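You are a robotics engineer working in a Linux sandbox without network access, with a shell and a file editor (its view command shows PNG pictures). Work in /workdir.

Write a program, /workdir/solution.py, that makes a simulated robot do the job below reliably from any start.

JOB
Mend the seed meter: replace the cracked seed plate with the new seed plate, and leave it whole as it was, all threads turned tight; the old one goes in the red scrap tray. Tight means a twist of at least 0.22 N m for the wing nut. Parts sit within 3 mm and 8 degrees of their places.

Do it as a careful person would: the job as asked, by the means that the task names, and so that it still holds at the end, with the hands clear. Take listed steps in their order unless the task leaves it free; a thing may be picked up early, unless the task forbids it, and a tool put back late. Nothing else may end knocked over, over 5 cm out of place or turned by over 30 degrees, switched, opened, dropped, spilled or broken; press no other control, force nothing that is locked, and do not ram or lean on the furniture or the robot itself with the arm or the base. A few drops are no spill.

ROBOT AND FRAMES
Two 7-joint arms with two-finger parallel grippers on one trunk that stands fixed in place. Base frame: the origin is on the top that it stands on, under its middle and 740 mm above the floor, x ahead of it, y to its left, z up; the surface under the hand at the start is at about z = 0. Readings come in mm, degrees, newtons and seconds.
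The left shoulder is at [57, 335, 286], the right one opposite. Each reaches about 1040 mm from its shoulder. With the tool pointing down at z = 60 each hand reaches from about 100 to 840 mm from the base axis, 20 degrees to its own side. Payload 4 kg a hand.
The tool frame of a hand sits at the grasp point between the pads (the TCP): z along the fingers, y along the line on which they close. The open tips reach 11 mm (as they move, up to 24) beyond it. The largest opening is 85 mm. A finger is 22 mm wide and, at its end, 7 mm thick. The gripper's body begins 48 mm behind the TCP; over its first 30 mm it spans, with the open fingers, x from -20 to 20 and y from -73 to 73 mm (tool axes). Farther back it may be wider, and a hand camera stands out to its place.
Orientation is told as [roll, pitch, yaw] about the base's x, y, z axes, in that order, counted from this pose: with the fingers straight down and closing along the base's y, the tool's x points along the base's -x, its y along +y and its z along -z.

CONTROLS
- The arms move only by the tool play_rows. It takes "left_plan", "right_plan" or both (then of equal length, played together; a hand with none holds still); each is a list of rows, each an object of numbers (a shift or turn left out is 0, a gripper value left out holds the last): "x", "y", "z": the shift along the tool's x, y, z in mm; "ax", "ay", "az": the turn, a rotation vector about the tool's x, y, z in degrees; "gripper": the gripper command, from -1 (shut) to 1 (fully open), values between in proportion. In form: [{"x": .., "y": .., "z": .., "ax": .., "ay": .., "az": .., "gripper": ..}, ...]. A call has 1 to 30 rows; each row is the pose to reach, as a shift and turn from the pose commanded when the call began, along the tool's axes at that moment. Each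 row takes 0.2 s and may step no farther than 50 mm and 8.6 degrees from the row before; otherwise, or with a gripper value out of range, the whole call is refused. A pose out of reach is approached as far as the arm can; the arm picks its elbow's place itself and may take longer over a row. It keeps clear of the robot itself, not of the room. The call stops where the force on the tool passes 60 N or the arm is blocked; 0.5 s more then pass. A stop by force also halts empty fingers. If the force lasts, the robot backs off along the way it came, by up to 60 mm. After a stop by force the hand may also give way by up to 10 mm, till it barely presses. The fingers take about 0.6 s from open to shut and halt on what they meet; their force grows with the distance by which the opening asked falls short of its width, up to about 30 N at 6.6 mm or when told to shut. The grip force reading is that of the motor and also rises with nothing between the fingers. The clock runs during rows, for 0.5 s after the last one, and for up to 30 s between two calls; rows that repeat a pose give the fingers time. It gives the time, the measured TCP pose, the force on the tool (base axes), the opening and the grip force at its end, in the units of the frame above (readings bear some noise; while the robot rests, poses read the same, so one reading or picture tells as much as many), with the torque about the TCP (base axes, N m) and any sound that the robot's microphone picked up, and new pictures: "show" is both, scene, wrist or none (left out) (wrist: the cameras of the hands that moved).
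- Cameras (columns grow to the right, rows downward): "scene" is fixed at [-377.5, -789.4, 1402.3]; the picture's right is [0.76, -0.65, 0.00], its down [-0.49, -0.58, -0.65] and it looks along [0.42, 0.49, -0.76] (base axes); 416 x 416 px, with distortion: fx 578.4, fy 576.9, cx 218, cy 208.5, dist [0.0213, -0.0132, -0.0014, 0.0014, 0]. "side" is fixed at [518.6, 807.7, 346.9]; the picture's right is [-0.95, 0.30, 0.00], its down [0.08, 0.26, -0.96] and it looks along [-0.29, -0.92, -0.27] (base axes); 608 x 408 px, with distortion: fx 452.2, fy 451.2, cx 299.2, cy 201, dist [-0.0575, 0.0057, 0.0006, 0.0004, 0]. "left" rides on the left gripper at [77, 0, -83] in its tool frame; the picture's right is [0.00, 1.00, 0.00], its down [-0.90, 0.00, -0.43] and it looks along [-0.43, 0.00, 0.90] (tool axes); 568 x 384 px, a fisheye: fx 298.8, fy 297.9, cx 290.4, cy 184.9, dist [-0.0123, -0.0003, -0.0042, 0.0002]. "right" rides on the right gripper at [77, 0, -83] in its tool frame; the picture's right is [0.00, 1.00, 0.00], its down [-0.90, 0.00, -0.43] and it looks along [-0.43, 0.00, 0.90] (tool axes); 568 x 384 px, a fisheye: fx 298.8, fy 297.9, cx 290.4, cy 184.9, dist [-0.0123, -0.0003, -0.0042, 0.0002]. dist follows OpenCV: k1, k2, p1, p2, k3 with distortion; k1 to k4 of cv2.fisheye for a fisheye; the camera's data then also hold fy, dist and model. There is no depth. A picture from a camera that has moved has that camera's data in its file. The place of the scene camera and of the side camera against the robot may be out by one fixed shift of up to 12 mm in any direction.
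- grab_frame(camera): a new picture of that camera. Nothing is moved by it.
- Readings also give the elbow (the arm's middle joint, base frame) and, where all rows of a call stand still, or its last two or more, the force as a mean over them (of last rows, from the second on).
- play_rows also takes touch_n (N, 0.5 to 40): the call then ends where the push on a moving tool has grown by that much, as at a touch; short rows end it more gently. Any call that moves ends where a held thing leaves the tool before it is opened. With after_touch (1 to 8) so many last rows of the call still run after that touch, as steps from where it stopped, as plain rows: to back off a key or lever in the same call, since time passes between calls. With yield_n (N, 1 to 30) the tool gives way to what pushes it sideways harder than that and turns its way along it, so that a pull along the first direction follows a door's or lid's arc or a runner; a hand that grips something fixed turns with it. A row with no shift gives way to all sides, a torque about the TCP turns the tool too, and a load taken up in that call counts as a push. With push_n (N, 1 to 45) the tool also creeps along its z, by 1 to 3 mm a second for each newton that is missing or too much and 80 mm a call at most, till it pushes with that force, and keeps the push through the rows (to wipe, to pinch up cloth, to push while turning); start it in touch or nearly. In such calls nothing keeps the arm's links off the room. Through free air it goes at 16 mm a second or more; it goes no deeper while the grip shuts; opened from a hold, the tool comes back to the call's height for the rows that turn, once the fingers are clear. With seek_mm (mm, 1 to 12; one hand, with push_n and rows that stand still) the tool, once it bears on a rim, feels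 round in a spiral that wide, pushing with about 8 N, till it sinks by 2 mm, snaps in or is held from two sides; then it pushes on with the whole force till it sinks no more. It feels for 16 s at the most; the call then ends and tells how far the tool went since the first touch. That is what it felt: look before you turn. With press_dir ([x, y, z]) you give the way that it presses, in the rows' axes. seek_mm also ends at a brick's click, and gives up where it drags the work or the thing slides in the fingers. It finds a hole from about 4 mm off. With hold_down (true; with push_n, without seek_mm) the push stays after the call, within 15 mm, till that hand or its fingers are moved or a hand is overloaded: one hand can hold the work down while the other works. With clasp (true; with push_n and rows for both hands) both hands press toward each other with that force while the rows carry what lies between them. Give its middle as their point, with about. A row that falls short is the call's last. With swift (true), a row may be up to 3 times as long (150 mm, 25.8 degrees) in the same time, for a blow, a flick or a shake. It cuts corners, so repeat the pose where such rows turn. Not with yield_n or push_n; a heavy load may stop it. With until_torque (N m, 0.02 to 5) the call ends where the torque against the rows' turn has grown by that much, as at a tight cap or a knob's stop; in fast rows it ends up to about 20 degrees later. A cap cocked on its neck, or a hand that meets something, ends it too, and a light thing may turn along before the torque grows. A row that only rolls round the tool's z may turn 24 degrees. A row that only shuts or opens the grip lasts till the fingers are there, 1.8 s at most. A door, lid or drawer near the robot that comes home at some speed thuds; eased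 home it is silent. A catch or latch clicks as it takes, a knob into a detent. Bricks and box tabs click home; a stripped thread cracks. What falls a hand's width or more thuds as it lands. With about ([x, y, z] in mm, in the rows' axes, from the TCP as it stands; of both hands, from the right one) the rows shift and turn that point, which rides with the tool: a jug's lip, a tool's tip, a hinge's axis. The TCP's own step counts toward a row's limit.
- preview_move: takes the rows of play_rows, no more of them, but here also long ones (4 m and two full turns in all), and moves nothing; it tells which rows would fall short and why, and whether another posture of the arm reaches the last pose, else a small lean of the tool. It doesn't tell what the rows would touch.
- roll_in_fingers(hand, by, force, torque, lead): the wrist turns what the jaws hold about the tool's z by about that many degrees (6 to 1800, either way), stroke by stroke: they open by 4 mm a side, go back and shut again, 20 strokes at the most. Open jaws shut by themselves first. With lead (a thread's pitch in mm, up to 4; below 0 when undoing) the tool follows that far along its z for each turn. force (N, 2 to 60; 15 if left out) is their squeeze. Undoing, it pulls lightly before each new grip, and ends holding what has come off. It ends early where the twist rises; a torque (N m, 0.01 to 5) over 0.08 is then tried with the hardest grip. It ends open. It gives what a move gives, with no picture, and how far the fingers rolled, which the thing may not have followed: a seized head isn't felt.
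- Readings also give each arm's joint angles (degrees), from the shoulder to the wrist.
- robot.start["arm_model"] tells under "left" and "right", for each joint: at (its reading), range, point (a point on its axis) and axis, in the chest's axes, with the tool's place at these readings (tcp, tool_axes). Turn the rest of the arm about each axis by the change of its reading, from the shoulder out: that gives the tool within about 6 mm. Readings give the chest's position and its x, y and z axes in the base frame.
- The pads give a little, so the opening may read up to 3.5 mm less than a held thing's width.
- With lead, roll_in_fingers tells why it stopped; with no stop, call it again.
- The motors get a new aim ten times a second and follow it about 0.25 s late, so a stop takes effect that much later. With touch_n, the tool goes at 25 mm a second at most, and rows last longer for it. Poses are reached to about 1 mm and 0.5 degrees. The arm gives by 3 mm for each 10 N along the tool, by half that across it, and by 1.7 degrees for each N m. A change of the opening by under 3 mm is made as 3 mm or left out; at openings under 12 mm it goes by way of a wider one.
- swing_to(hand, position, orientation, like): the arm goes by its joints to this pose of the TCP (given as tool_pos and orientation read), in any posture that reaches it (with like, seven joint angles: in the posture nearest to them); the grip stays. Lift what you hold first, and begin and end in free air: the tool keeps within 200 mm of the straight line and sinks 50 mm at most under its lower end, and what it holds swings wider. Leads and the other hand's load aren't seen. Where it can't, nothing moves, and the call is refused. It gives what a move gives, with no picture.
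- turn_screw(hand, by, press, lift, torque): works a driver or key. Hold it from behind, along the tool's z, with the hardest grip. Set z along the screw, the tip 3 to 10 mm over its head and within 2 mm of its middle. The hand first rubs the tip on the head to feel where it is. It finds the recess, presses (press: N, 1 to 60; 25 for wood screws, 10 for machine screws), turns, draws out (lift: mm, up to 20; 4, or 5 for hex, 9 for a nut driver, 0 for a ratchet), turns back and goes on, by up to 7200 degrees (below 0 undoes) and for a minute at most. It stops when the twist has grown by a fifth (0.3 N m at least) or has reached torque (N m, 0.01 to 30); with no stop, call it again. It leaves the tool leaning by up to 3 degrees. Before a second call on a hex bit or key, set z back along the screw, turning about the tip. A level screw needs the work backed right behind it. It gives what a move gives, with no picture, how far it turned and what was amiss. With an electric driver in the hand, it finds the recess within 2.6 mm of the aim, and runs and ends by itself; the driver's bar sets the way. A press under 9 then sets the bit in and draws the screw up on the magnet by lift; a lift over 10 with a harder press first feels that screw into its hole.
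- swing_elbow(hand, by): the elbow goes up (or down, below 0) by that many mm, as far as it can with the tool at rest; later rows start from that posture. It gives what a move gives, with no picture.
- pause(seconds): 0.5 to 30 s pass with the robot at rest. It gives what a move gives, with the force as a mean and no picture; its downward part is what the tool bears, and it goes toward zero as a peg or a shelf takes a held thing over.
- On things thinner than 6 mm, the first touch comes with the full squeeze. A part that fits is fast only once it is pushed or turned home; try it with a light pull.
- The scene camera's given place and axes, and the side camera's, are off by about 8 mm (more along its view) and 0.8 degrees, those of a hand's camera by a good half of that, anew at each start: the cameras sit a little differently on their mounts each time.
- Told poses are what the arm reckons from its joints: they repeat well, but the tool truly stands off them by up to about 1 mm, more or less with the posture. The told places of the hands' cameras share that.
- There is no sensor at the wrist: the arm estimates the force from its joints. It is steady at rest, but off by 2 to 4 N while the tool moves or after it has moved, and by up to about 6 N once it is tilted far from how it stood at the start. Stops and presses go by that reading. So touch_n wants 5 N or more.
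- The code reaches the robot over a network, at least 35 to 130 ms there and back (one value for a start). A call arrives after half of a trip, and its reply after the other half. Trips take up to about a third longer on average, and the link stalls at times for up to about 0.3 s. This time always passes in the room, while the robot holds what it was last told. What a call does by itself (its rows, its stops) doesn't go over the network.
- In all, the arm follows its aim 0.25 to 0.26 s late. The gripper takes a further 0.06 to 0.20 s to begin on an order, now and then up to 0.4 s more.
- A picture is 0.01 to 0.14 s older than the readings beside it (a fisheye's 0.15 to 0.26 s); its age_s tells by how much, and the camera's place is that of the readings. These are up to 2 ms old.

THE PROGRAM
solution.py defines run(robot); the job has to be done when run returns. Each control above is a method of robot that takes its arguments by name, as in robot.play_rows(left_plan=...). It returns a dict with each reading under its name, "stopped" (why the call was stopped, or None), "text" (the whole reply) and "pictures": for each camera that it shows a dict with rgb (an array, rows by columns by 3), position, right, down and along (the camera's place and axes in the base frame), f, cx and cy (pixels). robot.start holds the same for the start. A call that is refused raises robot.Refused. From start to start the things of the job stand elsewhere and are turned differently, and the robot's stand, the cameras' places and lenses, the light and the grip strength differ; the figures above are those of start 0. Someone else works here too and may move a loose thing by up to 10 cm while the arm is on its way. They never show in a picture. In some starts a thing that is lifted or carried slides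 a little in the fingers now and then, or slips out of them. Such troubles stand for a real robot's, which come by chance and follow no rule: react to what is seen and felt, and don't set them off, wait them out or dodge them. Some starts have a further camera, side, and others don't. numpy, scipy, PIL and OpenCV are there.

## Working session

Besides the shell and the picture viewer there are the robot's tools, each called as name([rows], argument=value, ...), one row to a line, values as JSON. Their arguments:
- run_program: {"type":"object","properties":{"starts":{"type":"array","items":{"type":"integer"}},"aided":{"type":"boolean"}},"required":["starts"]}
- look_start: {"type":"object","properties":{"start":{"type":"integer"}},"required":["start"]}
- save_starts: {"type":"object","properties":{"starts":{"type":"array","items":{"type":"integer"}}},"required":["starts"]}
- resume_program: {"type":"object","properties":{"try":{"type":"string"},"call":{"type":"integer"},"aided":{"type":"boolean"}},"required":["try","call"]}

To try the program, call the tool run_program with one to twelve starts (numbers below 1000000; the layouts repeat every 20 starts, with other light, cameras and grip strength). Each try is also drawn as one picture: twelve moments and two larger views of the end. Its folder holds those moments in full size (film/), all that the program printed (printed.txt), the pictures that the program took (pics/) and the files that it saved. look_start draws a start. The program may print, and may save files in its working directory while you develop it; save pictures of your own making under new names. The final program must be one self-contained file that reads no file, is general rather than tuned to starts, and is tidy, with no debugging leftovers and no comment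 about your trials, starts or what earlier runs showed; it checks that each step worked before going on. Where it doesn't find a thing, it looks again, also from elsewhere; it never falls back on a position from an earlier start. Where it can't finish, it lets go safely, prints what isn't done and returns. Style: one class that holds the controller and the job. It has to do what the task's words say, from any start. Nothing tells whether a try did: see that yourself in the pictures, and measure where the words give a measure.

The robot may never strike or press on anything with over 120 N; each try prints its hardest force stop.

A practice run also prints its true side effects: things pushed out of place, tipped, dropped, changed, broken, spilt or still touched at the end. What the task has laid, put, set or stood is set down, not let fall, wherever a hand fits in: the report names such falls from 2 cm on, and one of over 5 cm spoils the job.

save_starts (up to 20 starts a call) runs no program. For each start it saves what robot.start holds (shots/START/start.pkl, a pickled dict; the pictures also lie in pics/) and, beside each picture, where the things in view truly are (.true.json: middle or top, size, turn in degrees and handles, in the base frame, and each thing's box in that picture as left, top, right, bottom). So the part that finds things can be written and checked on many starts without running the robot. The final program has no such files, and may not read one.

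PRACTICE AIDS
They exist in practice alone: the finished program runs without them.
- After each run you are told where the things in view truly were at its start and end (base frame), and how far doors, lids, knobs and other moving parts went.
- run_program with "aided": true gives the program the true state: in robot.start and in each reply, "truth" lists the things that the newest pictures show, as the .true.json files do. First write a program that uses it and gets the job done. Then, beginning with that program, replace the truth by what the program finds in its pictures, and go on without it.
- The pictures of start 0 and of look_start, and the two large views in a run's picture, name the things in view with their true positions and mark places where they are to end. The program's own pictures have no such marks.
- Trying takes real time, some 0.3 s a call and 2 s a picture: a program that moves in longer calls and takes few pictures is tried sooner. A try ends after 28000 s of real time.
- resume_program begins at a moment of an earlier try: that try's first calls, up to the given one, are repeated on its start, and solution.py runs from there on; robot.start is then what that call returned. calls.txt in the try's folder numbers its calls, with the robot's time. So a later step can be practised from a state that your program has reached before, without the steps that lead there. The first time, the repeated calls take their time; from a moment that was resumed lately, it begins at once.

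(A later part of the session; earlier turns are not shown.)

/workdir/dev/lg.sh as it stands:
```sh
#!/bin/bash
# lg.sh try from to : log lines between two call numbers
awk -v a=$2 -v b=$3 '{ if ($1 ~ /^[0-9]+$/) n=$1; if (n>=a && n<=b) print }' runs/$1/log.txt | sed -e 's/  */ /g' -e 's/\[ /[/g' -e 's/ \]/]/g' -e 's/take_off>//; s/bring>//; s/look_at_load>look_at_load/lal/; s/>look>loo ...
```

```bash
cd /workdir; dev/lg.sh 013_start0 131 280 200 | grep -v "turn_nut>twist.*w 17.. F.*\] $" | cut -c1-200
```

```text
131 279.4 fit>lift>move r [240.4 304.2 132.7] [-0.2 -0.2 174.8] w 33.6 F [1.4 1.1 -1.8] Tz -0.08 J [74 57 -1 46 0 76 -79] load-err [-2.4 -0.2 -0.2] tilt 0/0
132 LOOK lal load-err [-2.4 -0.2 -0.2] tilt 0/0
 load new plate [0.2 -0.2 -0.1] [0. -0. -0.1] at [240.8 303.9 101.9] yaw -5.0 tilt 0.1
 goal new plate insert [288.6 49.8 66.8] 180 pitch 0 tilt 0 cost 10
133 282.8 fit>put_down>move r [289.5 50.5 133.5] [-0.2 0.1 -180.] w 33.6 F [-1.4 -0.5 -1.3] Tz 0.02 J [57 30 -3 102 2 48 -60] load-err [-2. 0.3 -0.3] tilt 0/0
134 284.2 put_down>insert>line_up>move r [289.2 50.2 127.1] [-0.1 0.1 -180.] w 33.6 F [-1.2 0.6 0.3] Tz 0.03 J [57 30 -3 102 2 47 -60] load-err [-1.3 -0.1 -0.7] tilt 0/0
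135 LOOK lal load-err [-1.3 -0.1 -0.7] tilt 0/0
 load new plate [0.1 -0.1 0.] [0. 0. -0.] at [289.9 50. 96.3] yaw 0.2 tilt 0.4
 meter [289.1 49.8 0.2] 0.15
136 285.6 put_down>insert>line_up>move r [289.3 50.3 127.1] [-0.5 -0.3 -180.] w 33.6 F [-0.8 -0.4 0.3] Tz 0.05 J [56 30 -3 102 2 47 -60] load-err [-1.2 0.3 -0.7] tilt 0/0
137 LOOK lal load-err [-1.2 0.3 -0.7] tilt 0/0
 load new plate [-0. 0. -0.1] [-0. 0. 0.] at [289.8 50.3 96.4] yaw 0.2 tilt 0.2
 meter [289.1 49.7 0.3] 0.19
138 286.9 put_down>insert>line_up>move r [288.7 49.6 126.5] [-0.1 -0.6 -180.] w 33.6 F [-0.6 0.3 -1.2] Tz -0.04 J [56 30 -3 102 1 48 -60] load-err [-1.9 0.4 -0.2] tilt 1/0
139 LOOK lal load-err [-1.9 0.4 -0.2] tilt 1/0
 load new plate [-0.1 0. -0.2] [-0. -0. -0.] at [289. 49.4 96.] yaw 0.2 tilt 0.4
 meter [289. 49.8 0.5] 0.14
140 288.3 put_down>insert>line_up>move r [287.9 50.2 126.5] [-0.2 0.1 -180.] w 33.6 F [0. -0.2 -0.6] Tz 0.02 J [57 30 -3 102 2 47 -61] load-err [-1.5 0. -0.] tilt 0/0
141 LOOK lal load-err [-1.5 0. -0.] tilt 0/0
 load new plate [-0. -0.1 -0.] [0. 0. -0.] at [288.5 50.1 96.] yaw 0.2 tilt 0.4
 meter [289.1 49.8 0.6] 0.21
142 289.6 put_down>insert>line_up>move r [288.5 49.4 126.2] [-0.5 -0.3 -180.] w 33.6 F [-0.2 0.2 -0.7] Tz -0.04 J [56 30 -3 103 2 47 -60] load-err [-2.1 -0.5 -0.3] tilt 0/0
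143 292.6 put_down>insert>line_up>move r [289.1 49.5 89.1] [-0.5 -0.3 -180.] w 33.6 F [0.9 0.1 -1.3] Tz 0.07 J [56 34 -3 105 2 41 -60] load-err [-1.5 -0.4 -0.4] tilt 0/0
144 LOOK lal load-err [-1.5 -0.4 -0.4] tilt 0/0
 load new plate [0.3 0.1 0.1] [-0. 0. 0.] at [289.8 49.5 58.5] yaw 0.1 tilt 0.2
 meter [289. 49.7 0.5] 0.25
145 293.9 put_down>insert>line_up>move r [288. 49.8 88.4] [-0.1 -0.7 -180.] w 33.6 F [0.6 0.1 -2.5] Tz 0.04 J [56 34 -3 104 2 42 -60] load-err [-1.4 -0.4 -0.2] tilt 1/0
146 LOOK lal load-err [-1.4 -0.4 -0.2] tilt 1/0
 load new plate [0.1 -0.1 -0.] [0. 0.1 -0.] at [288.6 49.7 57.8] yaw 0.2 tilt 0.3
 meter [288.9 49.8 0.5] 0.32
147 296.3 put_down>insert>move r [288.2 49.9 66.5] [-0.2 -0.3 180.] w 33.6 F [0.3 -0.7 0.9] Tz 0.06 J [57 37 -3 106 2 38 -60] stopped in row 6 (right hand): the force on the tool changed by as much as
148 297.8 put_down>release>grip r [288.1 49.9 66.5] [-0.2 -0.3 180.] w 55.9 F [0. 0. 0.1] Tz 0.05 J [57 37 -3 106 2 38 -60] 
149 299.6 put_down>release>move r [288.3 50.2 126.5] [-0.2 -0.3 180.] w 55.9 F [0.3 1. -0.5] Tz -0.11 J [57 30 -3 102 2 47 -60] 
150 LOOK put_down
 note new plate 0.92 [289. 50. 35.6] yaw 0.1 tilt 0.1 ('err', ([-1. , 0. , -0.4]), 150.0, 0)
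== fit the brush 299.6 call 150
 plan brush right pick [162.9 -120.7 27.3] -180 pitch -18 w 52 cost 9 cpu 0.1
151 300.7 approach>travel>rise>move r [288.6 50.5 170.2] [-0.3 -0.2 -180.] w 55.9 F [1.1 1.5 -0.9] Tz -0.15 J [56 27 -3 99 1 54 -60] 
152 302.3 approach>travel>move r [163.2 -121.5 170.9] [-0.1 -17.6 -179.5] w 74.1 F [0.5 0.4 0.4] Tz -0.15 J [40 11 -8 127 -14 55 -38] 
153 303.9 approach>travel>move r [162.4 -121.6 72.2] [0.2 -17.9 -179.5] w 74.1 F [1.4 1.9 1.3] Tz 0.06 J [40 27 -9 134 -17 33 -32] 
154 LOOK approach
 note brush 1.00 [155.1 -121.2 1.4] yaw 0.6 tilt 2.3 ('err', ([-1.1, -0.3, 0.9]), -90.0, 3)
155 304.8 fit>grasp>move r [162.2 -120.7 56.8] [-0.2 -18.3 -179.4] w 74.1 F [-0.1 0.1 1.] Tz 0.08 J [39 30 -10 135 -18 29 -31] 
156 306.8 fit>grasp>move r [161.5 -121. 27.4] [-0.2 -18.2 -179.4] w 74.1 F [1.4 2.5 1.8] Tz 0.15 J [38 36 -11 136 -19 22 -29] 
157 308.1 fit>grasp>grip r [161.6 -121. 27.6] [0.1 -18.4 -179.5] w 52.0 F [0.8 1.8 2.1] Tz 0.07 J [38 36 -11 136 -19 23 -29] 
158 LOOK lift
159 310.5 fit>lift>move r [161.5 -121.7 128.] [0.1 -18.4 -179.5] w 52.0 F [-1.2 0.4 -0.5] Tz -0.09 J [40 17 -8 131 -15 46 -35] load-err [-0.2 0.1 0.3] tilt 3/3
160 LOOK lal load-err [-0.2 0.1 0.3] tilt 3/3
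 load brush [-0.1 -0.1 -0.] [0. -0. 0.1] at [154.8 -121.7 101.7] yaw 0.5 tilt 2.9
 goal brush insert [371.2 50.2 71.1] -180 pitch -16 tilt 0 cost 25
161 313.9 fit>put_down>move r [371.2 50.4 130.] [0.1 -15.8 -179.5] w 52.0 F [0.8 0.6 0.5] Tz -0.01 J [42 43 -4 80 -9 69 -40] load-err [-0.8 0.3 0.5] tilt 0/0
162 317.1 put_down>insert>line_up>move r [371.8 50.7 86.7] [0.1 -15.8 -179.5] w 52.0 F [0.1 0.7 -0.6] Tz 0.11 J [42 46 -4 82 -9 64 -39] load-err [-0.2 -0.4 0.2] tilt 0/0
163 LOOK lal load-err [-0.2 -0.4 0.2] tilt 0/0
 load brush [0. 0. 0.1] [0. 0. -0.] at [366.3 50.7 60.1] yaw 0.6 tilt 0.3
 meter [288.5 49.5 0.2] 0.27
164 318.5 put_down>insert>line_up>move r [370.8 49.4 86.6] [0.4 -15.4 179.9] w 52.0 F [0.8 -0.2 -0.7] Tz 0.03 J [42 46 -4 82 -9 63 -40] load-err [-1. 0.4 0.9] tilt 0/0
165 LOOK lal load-err [-1. 0.4 0.9] tilt 0/0
 load brush [-0. 0. 0.] [0. -0. -0.] at [365.4 49.3 59.9] yaw 0.1 tilt 0.2
 meter [288.4 49.5 0.1] 0.24
166 319.8 put_down>insert>line_up>move r [371.5 50.2 86.1] [0.4 -15.4 179.9] w 52.0 F [1. 0.3 0.2] Tz 0.02 J [42 46 -4 82 -9 63 -40] load-err [-0.4 0.1 0.4] tilt 0/0
167 LOOK lal load-err [-0.4 0.1 0.4] tilt 0/0
 load brush [-0.1 0.2 -0.] [0. 0. -0.1] at [366. 49.9 59.5] yaw 0.1 tilt 0.2
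 meter [288.3 49.4 -0.1] 0.25
168 321.2 put_down>insert>line_up>move r [370.2 50.1 87.1] [-0.3 -15.5 -179.9] w 52.0 F [1.1 0.2 -0.7] Tz -0.06 J [42 46 -4 83 -9 63 -39] load-err [-0.8 0.1 0.5] tilt 1/1
169 LOOK lal load-err [-0.8 0.1 0.5] tilt 1/1
 load brush [-0.2 0.2 -0.1] [0. 0. -0.1] at [364.5 50. 60.7] yaw 0.2 tilt 0.5
 meter [288. 49.1 -0.] 0.26
170 322.6 put_down>insert>line_up>move r [370.9 49.3 86.] [0.4 -15.4 179.9] w 52.0 F [1.5 0. -0.7] Tz 0.02 J [42 46 -4 82 -9 63 -40] load-err [-1.3 -0.2 0.5] tilt 0/0
171 324.4 put_down>insert>move r [371.4 49.4 71.3] [0.4 -15.4 179.9] w 52.0 F [0.2 1.5 1.7] Tz 0.02 J [42 47 -4 83 -9 62 -40] stopped in row 5 (right hand): the force on the tool changed by as much as
172 325.6 put_down>release>grip r [371.3 49.5 71.2] [0.4 -15.4 179.9] w 74.1 F [0.2 1.5 1.1] Tz 0.01 J [42 47 -4 83 -9 62 -40] 
173 327.2 put_down>release>move r [371.4 49.3 131.9] [0.4 -15.4 179.9] w 74.1 F [0.6 2.8 -0.1] Tz 0.05 J [42 42 -3 80 -9 69 -41] 
174 LOOK put_down
 note brush 0.89 [365.7 49.5 44.5] yaw 0.2 tilt 0.2 ('err', ([-0.9, 0.4, 0.5]), -90.0, 0)
== fit the cone 327.2 call 174
 plan cone right pick [433. 216.3 23.] -120 pitch 0 w 52 cost 2 cpu 0.2
175 328.3 approach>travel>rise>move r [371.4 49.4 169.8] [0.4 -15.3 179.9] w 74.1 F [1.2 1.1 -1.3] Tz -0.1 J [42 40 -3 77 -9 74 -42] 
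176 330.5 approach>travel>move r [431.6 216.8 169.] [-0.2 -0.3 -120.] w 74.1 F [1.6 -0.7 0.4] Tz -0.05 J [52 57 -11 40 9 83 0] 
177 332.1 approach>travel>move r [433.9 216.5 67.8] [-0.1 0.3 -120.8] w 74.1 F [-0.5 1.3 -0.1] Tz -0.02 J [52 62 -11 50 10 69 -1] 
178 LOOK approach
 note cone 0.90 [432.2 215.6 0.4] yaw -0.3 tilt 0.3 ('err', ([-0.9, -0.4, 0.4]), -90.0, 0)
179 333.0 fit>grasp>move r [432.5 215.7 54.6] [0.2 0.4 -120.] w 74.1 F [-0.6 -0.2 -1.8] Tz 0.03 J [52 62 -10 52 10 67 -1] 
180 335.2 fit>grasp>move r [431.6 215.6 22.7] [0.2 0.4 -120.] w 74.1 F [-1.2 0.2 -1.5] Tz 0.02 J [52 64 -10 53 10 64 -1] 
181 336.6 fit>grasp>grip r [431.7 215.6 22.8] [0.3 0.4 -120.4] w 52.0 F [-0.8 0. -1.9] Tz 0.0 J [52 64 -10 53 10 64 -2] 
182 LOOK lift
183 338.9 fit>lift>move r [431.1 216.2 124.8] [0.3 0.4 -120.4] w 52.0 F [-1.2 1.4 -2.] Tz -0.17 J [52 58 -11 47 10 75 -1] load-err [-1.4 -0.4 0.6] tilt 0/0
184 LOOK lal load-err [-1.4 -0.4 0.6] tilt 0/0
 load cone [-0. 0.3 -0.] [0. 0. -0.] at [430.8 216.5 102.6] yaw -0.3 tilt 0.3
 goal cone insert [288.4 48.9 80.2] -120 pitch 0 tilt 0 cost 3
185 341.9 fit>put_down>move r [289.6 47.8 124.3] [0.3 0. -119.9] w 52.0 F [2.6 2.1 -1.4] Tz -0.09 J [50 31 -13 102 9 47 -7] load-err [-0.8 -0. 0.1] tilt 0/0
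186 343.3 put_down>insert>line_up>move r [289.1 47.6 117.5] [0.3 0. -119.9] w 52.0 F [3. 0.9 -0.4] Tz 0.03 J [50 32 -13 103 10 46 -7] load-err [-1.3 -0.2 0.3] tilt 0/0
187 LOOK lal load-err [-1.3 -0.2 0.3] tilt 0/0
 load cone [0. -0.1 -0.] [-0. -0. -0.] at [288.7 47.8 95.3] yaw 0.2 tilt 0.2
 meter [289.1 49.6 0.1] 0.20
188 344.7 put_down>insert>line_up>move r [289.7 49.9 118.4] [0.3 0. -119.9] w 52.0 F [1.6 2.3 -0.5] Tz -0.03 J [50 32 -13 102 10 46 -8] load-err [-0.7 0.2 0.2] tilt 0/0
189 LOOK lal load-err [-0.7 0.2 0.2] tilt 0/0
 load cone [-0.1 0. -0.1] [0. 0. -0.] at [289.3 50.1 96.3] yaw 0.2 tilt 0.2
 meter [289.3 49.5 0.3] 0.16
190 346.0 put_down>insert>line_up>move r [289.8 49.9 118.5] [0.3 0. -119.9] w 52.0 F [1.7 2.1 -0.7] Tz -0.04 J [50 32 -13 102 10 46 -8] load-err [-0.6 0.1 0.4] tilt 0/0
191 LOOK lal load-err [-0.6 0.1 0.4] tilt 0/0
 load cone [-0. -0. -0.1] [0. -0. -0.] at [289.4 50.1 96.5] yaw 0.2 tilt 0.2
 meter [289.2 49.4 0.3] 0.13
192 347.3 put_down>insert>line_up>move r [289.7 48.3 118.3] [-0.1 0.6 -119.9] w 52.0 F [1.6 1.7 -1.6] Tz -0.12 J [50 32 -13 103 9 45 -7] load-err [-0.8 -0.3 0.3] tilt 0/1
193 LOOK lal load-err [-0.8 -0.3 0.3] tilt 0/1
 load cone [0.1 0.1 0.] [0. -0. -0.] at [289.4 48.8 96.2] yaw 0.2 tilt 0.5
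 meter [289.3 49.4 0.2] 0.10
194 348.7 put_down>insert>line_up>move r [289.1 49.1 117.8] [0.3 0. -119.9] w 52.0 F [1.5 1.4 -0.5] Tz 0.03 J [50 32 -13 103 10 46 -8] load-err [-1.2 -0.7 0.7] tilt 0/0
195 351.3 put_down>insert>move r [289.8 49.1 80.6] [0.3 0. -119.9] w 52.0 F [0.4 -0.6 4.8] Tz 0.07 J [51 36 -12 105 11 41 -8] load-err [-0.5 -0.7 0.5] tilt 0/0
196 352.9 put_down>release>grip r [289.8 49.1 80.6] [0.3 0. -119.9] w 74.3 F [1.1 0.8 0.2] Tz 0.06 J [51 36 -12 105 11 41 -8] 
197 354.5 put_down>release>move r [289.3 49.1 138.1] [0.3 0.1 -119.9] w 74.3 F [1.4 0. -3.3] Tz -0.1 J [50 30 -13 101 9 50 -7] 
198 LOOK put_down
 note cone 0.86 [289.3 49.4 58.4] yaw 0.2 tilt 0.1 ('err', ([-0.7, -0.6, 0.4]), -89.0, 0)
== put on and tighten the wing nut 354.5 call 198
 plan nut right pick [347.6 215.9 27.6] -135 pitch 0 w 17 cost 1 cpu 0.2
199 355.6 approach>travel>rise>move r [289.4 49.1 169.8] [0.3 0.1 -119.9] w 74.3 F [0.1 2.3 -1.8] Tz -0.13 J [49 27 -14 99 8 55 -6] 
200 357.1 approach>travel>move r [346.8 216. 170.] [0.1 -0.3 -134.9] w 39.1 F [1.6 2.1 -0.6] Tz -0.06 J [59 49 -8 57 7 75 -21] 
201 358.6 approach>travel>move r [348.4 216.1 72.1] [0. 0.3 -135.5] w 39.1 F [-0.1 1.5 -0.8] Tz 0.08 J [58 54 -8 64 7 61 -22] 
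202 LOOK approach
 note nut 0.92 [346.5 215.4 0.] yaw -112.4 tilt 0.3 ('err', ([-1.5, -0.6, 0.]), 67.0, 0)
203 359.6 fit>grasp>move r [346.6 215.7 59.1] [0.5 0.4 -134.9] w 39.1 F [1.5 0.2 -0.8] Tz -0.07 J [59 55 -8 65 8 60 -22] 
204 361.7 fit>grasp>move r [346.2 214.8 27.4] [0. 0.3 -134.9] w 39.1 F [0.4 -0.8 -1.9] Tz 0.03 J [59 58 -8 67 8 56 -22] 
205 363.1 fit>grasp>grip r [346.2 214.8 27.2] [0. 0.3 -134.9] w 16.8 F [0.4 -1. -1.9] Tz -0.01 J [59 58 -8 67 8 56 -22] 
206 LOOK lift
207 365.5 fit>lift>move r [346.1 215.8 129.6] [0. 0. -135.] w 16.8 F [0. 0.7 -3.2] Tz -0.06 J [58 51 -8 61 7 69 -21] load-err [-1.2 -0.7 -0.5] tilt 1/0
208 LOOK lal load-err [-1.2 -0.7 -0.5] tilt 1/0
 load nut [-0. -0.1 -0.] [-0. 0. 0.] at [345.8 216.3 102.6] yaw -112.3 tilt 0.5
 goal nut insert [288.9 48.7 105.2] 157 pitch 0 tilt 0 cost 18
209 368.6 fit>put_down>move r [289.1 47.7 128.5] [-0.6 0.1 157.5] w 16.8 F [-0.3 1.9 -0.7] Tz -0.01 J [64 30 8 103 -6 47 -76] load-err [-0.5 1.4 -0.5] tilt 0/0
210 369.9 put_down>insert>line_up>move r [289.1 48.1 122.9] [-0.5 0.1 157.6] w 16.8 F [-1.6 -0.9 -0.1] Tz -0.03 J [64 30 8 104 -6 46 -76] load-err [-1.5 0.8 -0.1] tilt 0/0
211 LOOK lal load-err [-1.5 0.8 -0.1] tilt 0/0
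 load nut SLID [0.6 1.1 -0.8] [0. 0.5 0.3] at [289.6 47.6 96.7] yaw -179.9 tilt 0.5
 meter [289. 49.8 0.2] 0.10
212 371.7 put_down>insert>line_up>move r [288.8 50. 122.6] [-0.7 -0.4 157.6] w 16.8 F [0.3 -0.4 0.1] Tz 0.04 J [64 30 8 104 -6 46 -75] load-err [-0.9 -0.4 0.4] tilt 1/0
213 LOOK lal load-err [-0.9 -0.4 0.4] tilt 1/0
 load nut [0.2 -0.2 0.1] [-0.1 -0.1 -0.] at [289.4 49.8 96.3] yaw -179.9 tilt 0.2
 meter [289.3 49.9 0.2] 0.09
214 373.3 put_down>insert>move r [288.8 50.3 112.4] [-0.6 -0.4 157.6] w 16.8 F [-0.5 -0.8 4.8] Tz -0.02 J [64 31 8 104 -6 44 -75] load-err [-0.6 0.1 1.1] tilt 0/0
215 374.9 put_down>release>grip r [288.7 50.2 112.4] [-0.6 -0.4 157.5] w 39.1 F [0.5 0.9 0.5] Tz -0.02 J [64 31 8 104 -6 44 -75] 
216 376.7 put_down>release>move r [288.7 50.3 170.3] [-0.6 -0.4 157.5] w 39.1 F [0.1 1. -0.6] Tz -0.06 J [64 26 8 100 -5 54 -76] 
217 LOOK put_down
 note nut 0.91 [289.3 49.8 86.2] yaw -179.7 tilt 0.1 ('err', ([-0.7, -0.2, 0.2]), 0.0, 0)
218 381.5 tighten_nut>reach_for_nut>travel>swing r [289.4 50.1 170.] [0.1 -0.1 -121.3] w 39.1 F [1.3 1.5 -0.2] Tz -0.1 J [58 27 -2 99 1 55 -1] 
219 382.7 tighten_nut>reach_for_nut>travel>move r [289.4 50.1 170.] [0.1 -0.1 -121.3] w 54.5 F [1.3 1.5 -0.3] Tz -0.09 J [58 27 -2 99 1 55 -1] 
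220 LOOK tighten_nut>reach_for_nut
 meter [289.3 49.6 0.] 0.10
 note nut 0.92 [289.2 49.6 86.2] yaw -179.8 tilt 0.1 ('err', ([-0.8, -0.4, 0.2]), 0.0, 0)
221 384.3 tighten_nut>reach_for_nut>travel>move r [289.2 49.6 169.7] [-0.2 0.2 -112.1] w 54.5 F [1. 0.1 -0.4] Tz -0.07 J [56 27 -4 99 2 54 7] 
222 386.1 tighten_nut>reach_for_nut>twist r [289.1 49.4 170.1] [0.4 0.2 -22.] w 54.5 F [4.2 2.8 -2.2] Tz 0.01 J [18 47 -71 98 47 70 57] 
223 387.2 tighten_nut>reach_for_nut>move r [289.6 49.1 143.9] [-0.2 0.1 -22.5] w 54.5 F [0.4 -0.3 -1.9] Tz -0.01 J [19 49 -69 100 49 68 55] 
224 388.0 tighten_nut>reach_for_nut>grasp>move r [288.9 49.5 144.5] [0.1 0. -22.1] w 54.5 F [1.2 0. 0.] Tz -0.02 J [19 48 -69 100 49 68 55] 
225 390.2 tighten_nut>reach_for_nut>grasp>move r [289.1 50.1 113.8] [0.1 0. -22.1] w 54.5 F [-1. 1.1 -0.1] Tz -0.02 J [21 51 -66 102 52 64 53] 
226 391.8 tighten_nut>reach_for_nut>grasp>grip r [289.2 50.2 113.9] [0.1 0. -22.1] w 16.8 F [-0.8 1.1 -1.] Tz -0.04 J [21 51 -66 102 52 64 53] 
227 394.6 tighten_nut>turn_nut>twist r [290.5 49.7 113.3] [-0.2 0.3 157.2] w 16.8 F [1.9 -0.8 -0.5] Tz -0.02 J [99 46 66 105 -48 62 -37] 
228 398.1 tighten_nut>twist r [289.7 50.2 113.1] [0.3 -0.1 -22.3] w 54.5 F [-0.7 2.4 -1.] Tz -0.01 J [20 51 -67 102 53 64 52] 
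229 401.5 tighten_nut>turn_nut>twist r [290.1 49.6 112.8] [-0.4 0.1 157.2] w 16.8 F [4.5 -1.6 -0.9] Tz 0.0 J [99 46 66 105 -48 62 -37] 
230 405.0 tighten_nut>twist r [289.8 49.8 113.2] [-0.2 0. -22.2] w 54.5 F [-0.9 1.4 -1.2] Tz -0.06 J [21 51 -66 102 52 65 53] 
232 411.7 tighten_nut>twist r [290.5 50.4 112.5] [0. 0. -22.2] w 54.5 F [0.5 0.9 -0.6] Tz -0.04 J [20 51 -66 102 52 64 53] 
234 418.2 tighten_nut>twist r [289.7 49.6 111.9] [0. 0. -22.1] w 54.5 F [-0.3 1.4 -1.9] Tz -0.01 J [20 51 -66 102 53 64 53] 
235 421.6 tighten_nut>turn_nut>twist r [290.2 49.8 111.4] [-0.1 0.1 157.3] w 16.8 F [0.9 -1. -1.5] Tz -0.01 J [99 46 66 105 -48 62 -37] 
236 425.0 tighten_nut>twist r [290. 49.9 111.3] [-0.1 0. -22.4] w 54.5 F [0.6 -0.2 -2.4] Tz -0.12 J [21 51 -66 102 52 64 53] 
238 431.7 tighten_nut>twist r [290. 49.5 110.7] [0.2 -0.2 -22.3] w 54.5 F [0.2 1.9 -0.9] Tz -0.08 J [20 51 -66 102 53 64 52] 
240 438.3 tighten_nut>twist r [290.5 50.4 110.3] [0.2 -0.2 -22.3] w 54.5 F [-0.2 -0.2 -0.1] Tz -0.07 J [21 52 -66 102 53 64 52] 
241 441.8 tighten_nut>turn_nut>twist r [290.4 49.7 109.4] [-0.4 0.2 157.2] w 16.8 F [3.6 -0.4 -2.1] Tz -0.03 J [99 47 66 105 -49 62 -36] 
242 445.7 tighten_nut>twist r [289.9 50.3 109.2] [0. -0.1 -22.3] w 54.5 F [-0.9 -0.5 -0.3] Tz -0.02 J [21 52 -66 102 53 64 52] 
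244 452.4 tighten_nut>twist r [290.2 49.9 109.] [-0.1 0.1 -22.3] w 54.5 F [-2.2 -0.8 -1.5] Tz 0.03 J [21 52 -66 102 53 64 53] 
246 459.5 tighten_nut>twist r [289.7 50. 108.2] [0. -0.1 -22.3] w 54.5 F [1.1 -0.1 -0.7] Tz 0.03 J [21 52 -66 102 53 64 52] 
248 466.2 tighten_nut>twist r [289.3 49.9 107.2] [0.1 -0.2 -22.2] w 54.5 F [-1.4 1.8 -1.7] Tz -0.07 J [21 52 -66 102 53 64 52] 
250 473.7 tighten_nut>twist r [289.9 49.5 107.3] [-0.1 0. -22.2] w 54.5 F [0.8 -0.7 -0.6] Tz -0.03 J [21 52 -66 102 53 64 53] 
251 475.6 tighten_nut>turn_nut>twist r [289.8 50.3 106.4] [-0.3 0.1 -63.2] w 17.2 F [0.2 1.2 -2.3] Tz -0.02 J [34 38 -37 102 29 50 32] stopped in row 4 (right hand): the torque grew by the amount aske
252 477.1 tighten_nut>proof_torque>proof_torque r [289.9 50.2 106.3] [-0.3 0.1 -74.6] w 17.9 F [-0.1 2.1 -1.9] Tz 0.1 J [36 38 -34 102 27 49 22] 
253 478.5 tighten_nut>proof_torque>proof_torque>grip r [289.9 50.2 106.3] [-0.3 0.1 -75.2] w 54.1 F [-0.6 2. -1.9] Tz -0.11 J [36 38 -34 102 27 49 22] 
## proof 0.21
254 480.2 tighten_nut>turn_nut>twist r [289.8 50.5 106.3] [-0.2 0.2 -75.3] w 17.7 F [-0.2 3.6 -1.7] Tz 0.06 J [36 38 -34 102 27 48 22] stopped in row 2 (right hand): the torque grew by the amount aske
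255 481.7 tighten_nut>proof_torque>proof_torque r [289.9 50.1 106.3] [-0.2 0.2 -86.9] w 17.9 F [-0.1 3.2 -1.4] Tz 0.32 J [38 36 -31 103 24 47 13] 
256 483.1 tighten_nut>proof_torque>proof_torque>grip r [289.9 50.1 106.3] [-0.2 0.2 -87.4] w 54.1 F [-0.5 3.2 -1.6] Tz -0.03 J [38 36 -31 103 24 47 12] 
## proof 0.35
257 484.5 tighten_nut>turn_nut>twist r [290. 50.1 106.3] [-0.2 0.2 -87.3] w 17.7 F [1.2 1.2 -2.] Tz 0.1 J [38 36 -31 103 24 47 12] stopped in row 2 (right hand): the torque grew by the amount asked; t
258 486.1 tighten_nut>proof_torque>proof_torque r [289.9 49.9 106.3] [-0.2 0.3 -98.6] w 17.9 F [0.5 0.5 -1.3] Tz 0.34 J [40 36 -28 103 22 46 3] 
259 487.4 tighten_nut>proof_torque>proof_torque>grip r [290. 49.9 106.3] [-0.2 0.3 -99.2] w 54.1 F [-0.1 0.4 -1.1] Tz -0.05 J [40 36 -28 103 21 46 3] 
## proof 0.39
260 489.1 tighten_nut>turn_nut>twist r [289.8 49.7 106.5] [-0.1 0.3 -99.] w 17.7 F [0.1 0.3 -1.1] Tz -0.07 J [40 36 -27 103 21 46 3] stopped in row 2 (right hand): the torque grew by the amount asked;
261 490.6 tighten_nut>proof_torque>proof_torque r [289.8 49.8 106.5] [-0.1 0.3 -109.8] w 17.9 F [2.1 1.7 -1.9] Tz 0.64 J [42 35 -24 103 19 46 -6] 
262 492.0 tighten_nut>proof_torque>proof_torque>grip r [290.1 49.6 106.3] [-0.1 0.3 -111.1] w 54.1 F [1.5 0.5 -1.3] Tz -0.16 J [42 35 -24 103 19 46 -7] 
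## proof 0.80
263 493.8 tighten_nut>check_nut_is_down>move r [289.9 49.8 170.6] [-0.1 0.3 -111.1] w 54.1 F [-1.7 0.4 -1.6] Tz -0.18 J [40 29 -26 98 15 56 -4] 
264 LOOK tighten_nut>check_nut_is_down
 note nut 0.92 [289.2 49.8 78.5] yaw -77.3 tilt 0.4 ('err', ([-0.8, -0.3, 0.5]), -78.0, 0)
== check the work 493.8 call 264
265 495.9 inspect>look_round>travel>swing r [289. 50. 210.2] [0. 0. -121.] w 54.1 F [0.6 0.1 -3.8] Tz -0.08 J [58 24 -1 95 0 61 0] 
266 497.1 inspect>look_round>travel>move r [289.4 49.1 210.2] [0. 0. -121.] w 85.1 F [1.1 0.6 -3.4] Tz -0.21 J [58 24 -1 95 0 61 0] 
267 499.4 inspect>look_round>twist r [290.1 49. 209.7] [-0.1 -0.1 -6.2] w 85.1 F [1.1 2.8 -2.2] Tz 0.02 J [16 53 -86 94 53 85 67] 
268 LOOK inspect>look_round
269 503.4 inspect>look_round>twist r [289.8 49.4 209.5] [-0.1 -0.2 123.6] w 85.1 F [0.9 2.4 -2.3] Tz 0.03 J [106 54 95 97 -54 90 -63] 
270 LOOK inspect>look_round
271 505.9 inspect>look_round>twist r [289.9 49. 209.6] [-0.1 0.1 -121.2] w 85.1 F [-0.8 0.4 1.7] Tz -0.04 J [66 24 11 96 -5 61 5] 
272 LOOK inspect>look_round
 note old plate 0.90 [312.8 -239.8 3.4] yaw 0.4 tilt 0.1 ('err', ([0.8, -0.8, -0.6]), -90.0, 0)
 note new plate 0.93 [289.4 49.7 36.] yaw 0.0 tilt 0.0 ('err', ([-0.6, -0.3, 0.]), 150.0, 0)
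 note brush 0.77 [365.1 49.5 44.9] yaw 0.3 tilt 0.3 ('err', ([-1.4, 0.4, 0.9]), -90.0, 0)
 note cone 0.74 [289.5 49.4 58.1] yaw 0.1 tilt 0.1 ('err', ([-0.5, -0.6, 0.1]), -91.0, 0)
 note nut 0.87 [289.1 49.7 78.1] yaw -77.8 tilt 0.4 ('err', ([-0.9, -0.4, 0.1]), -78.0, 0)
## The seed meter is mended.
== withdraw the hand 505.9 call 272
273 509.6 withdraw>move r [240.9 -30.5 390.8] [-0.1 0.2 -121.3] w 85.1 F [0.3 1.6 -1.] Tz -0.11 J [67 4 9 86 -1 89 1] 
## sim 509.6 real 1321 calls 273
```

```bash
cd /workdir; grep -n "==\|##" runs/013_start10/log.txt; grep -n "note new plate\|note brush\|note cone" runs/013_start10/log.txt | tail -30
```

```text
1:== survey the bench 0.0 call 0
25:== take off the wing nut 44.1 call 17
73:== take off the cone 157.1 call 59
97:== take off the brush 183.4 call 77
119:== put the cracked plate in the scrap tray 208.1 call 93
145:== fit the new plate 230.4 call 111
204:== fit the brush 296.2 call 151
236:== fit the cone 337.5 call 173
248:## fit the cone: the cone slipped out of the fingers
287:== put on and tighten the wing nut 394.0 call 210
364:## proof 0.36
368:## proof 0.41
372:## proof 0.74
376:== check the work 536.5 call 279
390:## check the work: the new plate is not in its place
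404:## check the work: the new plate is not in its place
418:## check the work: the new plate is not in its place
426:## GUARD
427:## sim 590.7 real 1502 calls 311
24:   note new plate 0.96 [215.7 288.4   0. ] yaw 10.6 tilt 0.0 ('err', array([-1.3, -0.6,  0. ]), 101.0, 0)
81:   note cone 0.73 [288.6  49.1  58.1] yaw -0.1 tilt 0.2 ('err', array([-1.4, -0.9,  0.1]), -90.0, 0)
96:   note cone 0.91 [120.8  23.7   0.6] yaw 0.2 tilt 0.2 ('err', array([-1.3, -0.3,  0.6]), -90.0, 0)
103:   note brush 0.73 [366.7  49.7  43.5] yaw -0.1 tilt 0.4 ('err', array([-0.8, -0.3, -0.6]), -90.0, 0)
118:   note brush 0.98 [ 143.8 -108.6    2. ] yaw 0.0 tilt 1.5 ('err', array([-0.5,  0.4,  1.3]), -90.0, 3)
164:   note new plate 0.95 [215.1 288.4  -0. ] yaw 10.9 tilt 0.1 ('err', array([-1.9, -0.6, -0. ]), 101.0, 0)
203:   note new plate 0.96 [288.9  49.5  35.5] yaw -0.5 tilt 0.1 ('err', array([-1.1, -0.5, -0.5]), 90.0, 0)
213:   note brush 1.00 [ 143.7 -108.8    1.9] yaw 0.0 tilt 1.9 ('err', array([-0.6,  0.2,  1.3]), -90.0, 3)
235:   note brush 0.86 [365.5  50.   44.7] yaw -0.1 tilt 0.8 ('err', array([-1.1,  0. ,  0.5]), -90.0, 1)
242:   note cone 0.90 [121.   23.8   0.5] yaw 0.1 tilt 0.3 ('err', array([-1. , -0.2,  0.5]), -90.0, 0)
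259:   note cone 0.82 [121.8  23.8  -0.2] yaw 0.2 tilt 1.3 ('err', array([-0.4, -0.1, -0.2]), -88.0, 0)
264:   note cone 0.87 [120.8  23.8   0.4] yaw 0.1 tilt 0.7 ('err', array([-1.3, -0.1,  0.4]), -88.0, 0)
286:   note cone 0.86 [289.1  49.1  58.5] yaw 0.1 tilt 0.1 ('err', array([-0.9,  0.1,  0.5]), -88.0, 0)
386:   note new plate 0.93 [289.5  49.6  36.1] yaw 29.4 tilt 0.3 ('err', array([-0.5, -0.4,  0.1]), 90.0, 0)
387:   note brush 0.76 [365.5  49.7  45. ] yaw -0.4 tilt 1.0 ('err', array([-1.1, -0.2,  0.8]), -90.0, 1)
388:   note cone 0.74 [289.3  49.1  58.3] yaw 0.2 tilt 0.1 ('err', array([-0.7,  0.1,  0.3]), -89.0, 0)
400:   note new plate 0.95 [289.7  49.5  36.3] yaw 29.3 tilt 0.1 ('err', array([-0.3, -0.5,  0.3]), 90.0, 0)
401:   note brush 0.77 [365.8  49.6  45.2] yaw -0.3 tilt 0.9 ('err', array([-0.8, -0.3,  1. ]), -90.0, 1)
402:   note cone 0.74 [289.6  49.   58.4] yaw 0.3 tilt 0.0 ('err', array([-0.4,  0. ,  0.4]), -89.0, 0)
414:   note new plate 0.87 [289.4  49.7  36.3] yaw 29.4 tilt 0.3 ('err', array([-0.5, -0.4,  0.3]), 90.0, 0)
415:   note brush 0.65 [365.5  49.9  44.9] yaw 0.0 tilt 1.2 ('err', array([-1.2, -0.1,  0.7]), -90.0, 1)
416:   note cone 0.74 [289.3  49.3  58.3] yaw 0.5 tilt 0.1 ('err', array([-0.6,  0.3,  0.3]), -89.0, 0)
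```

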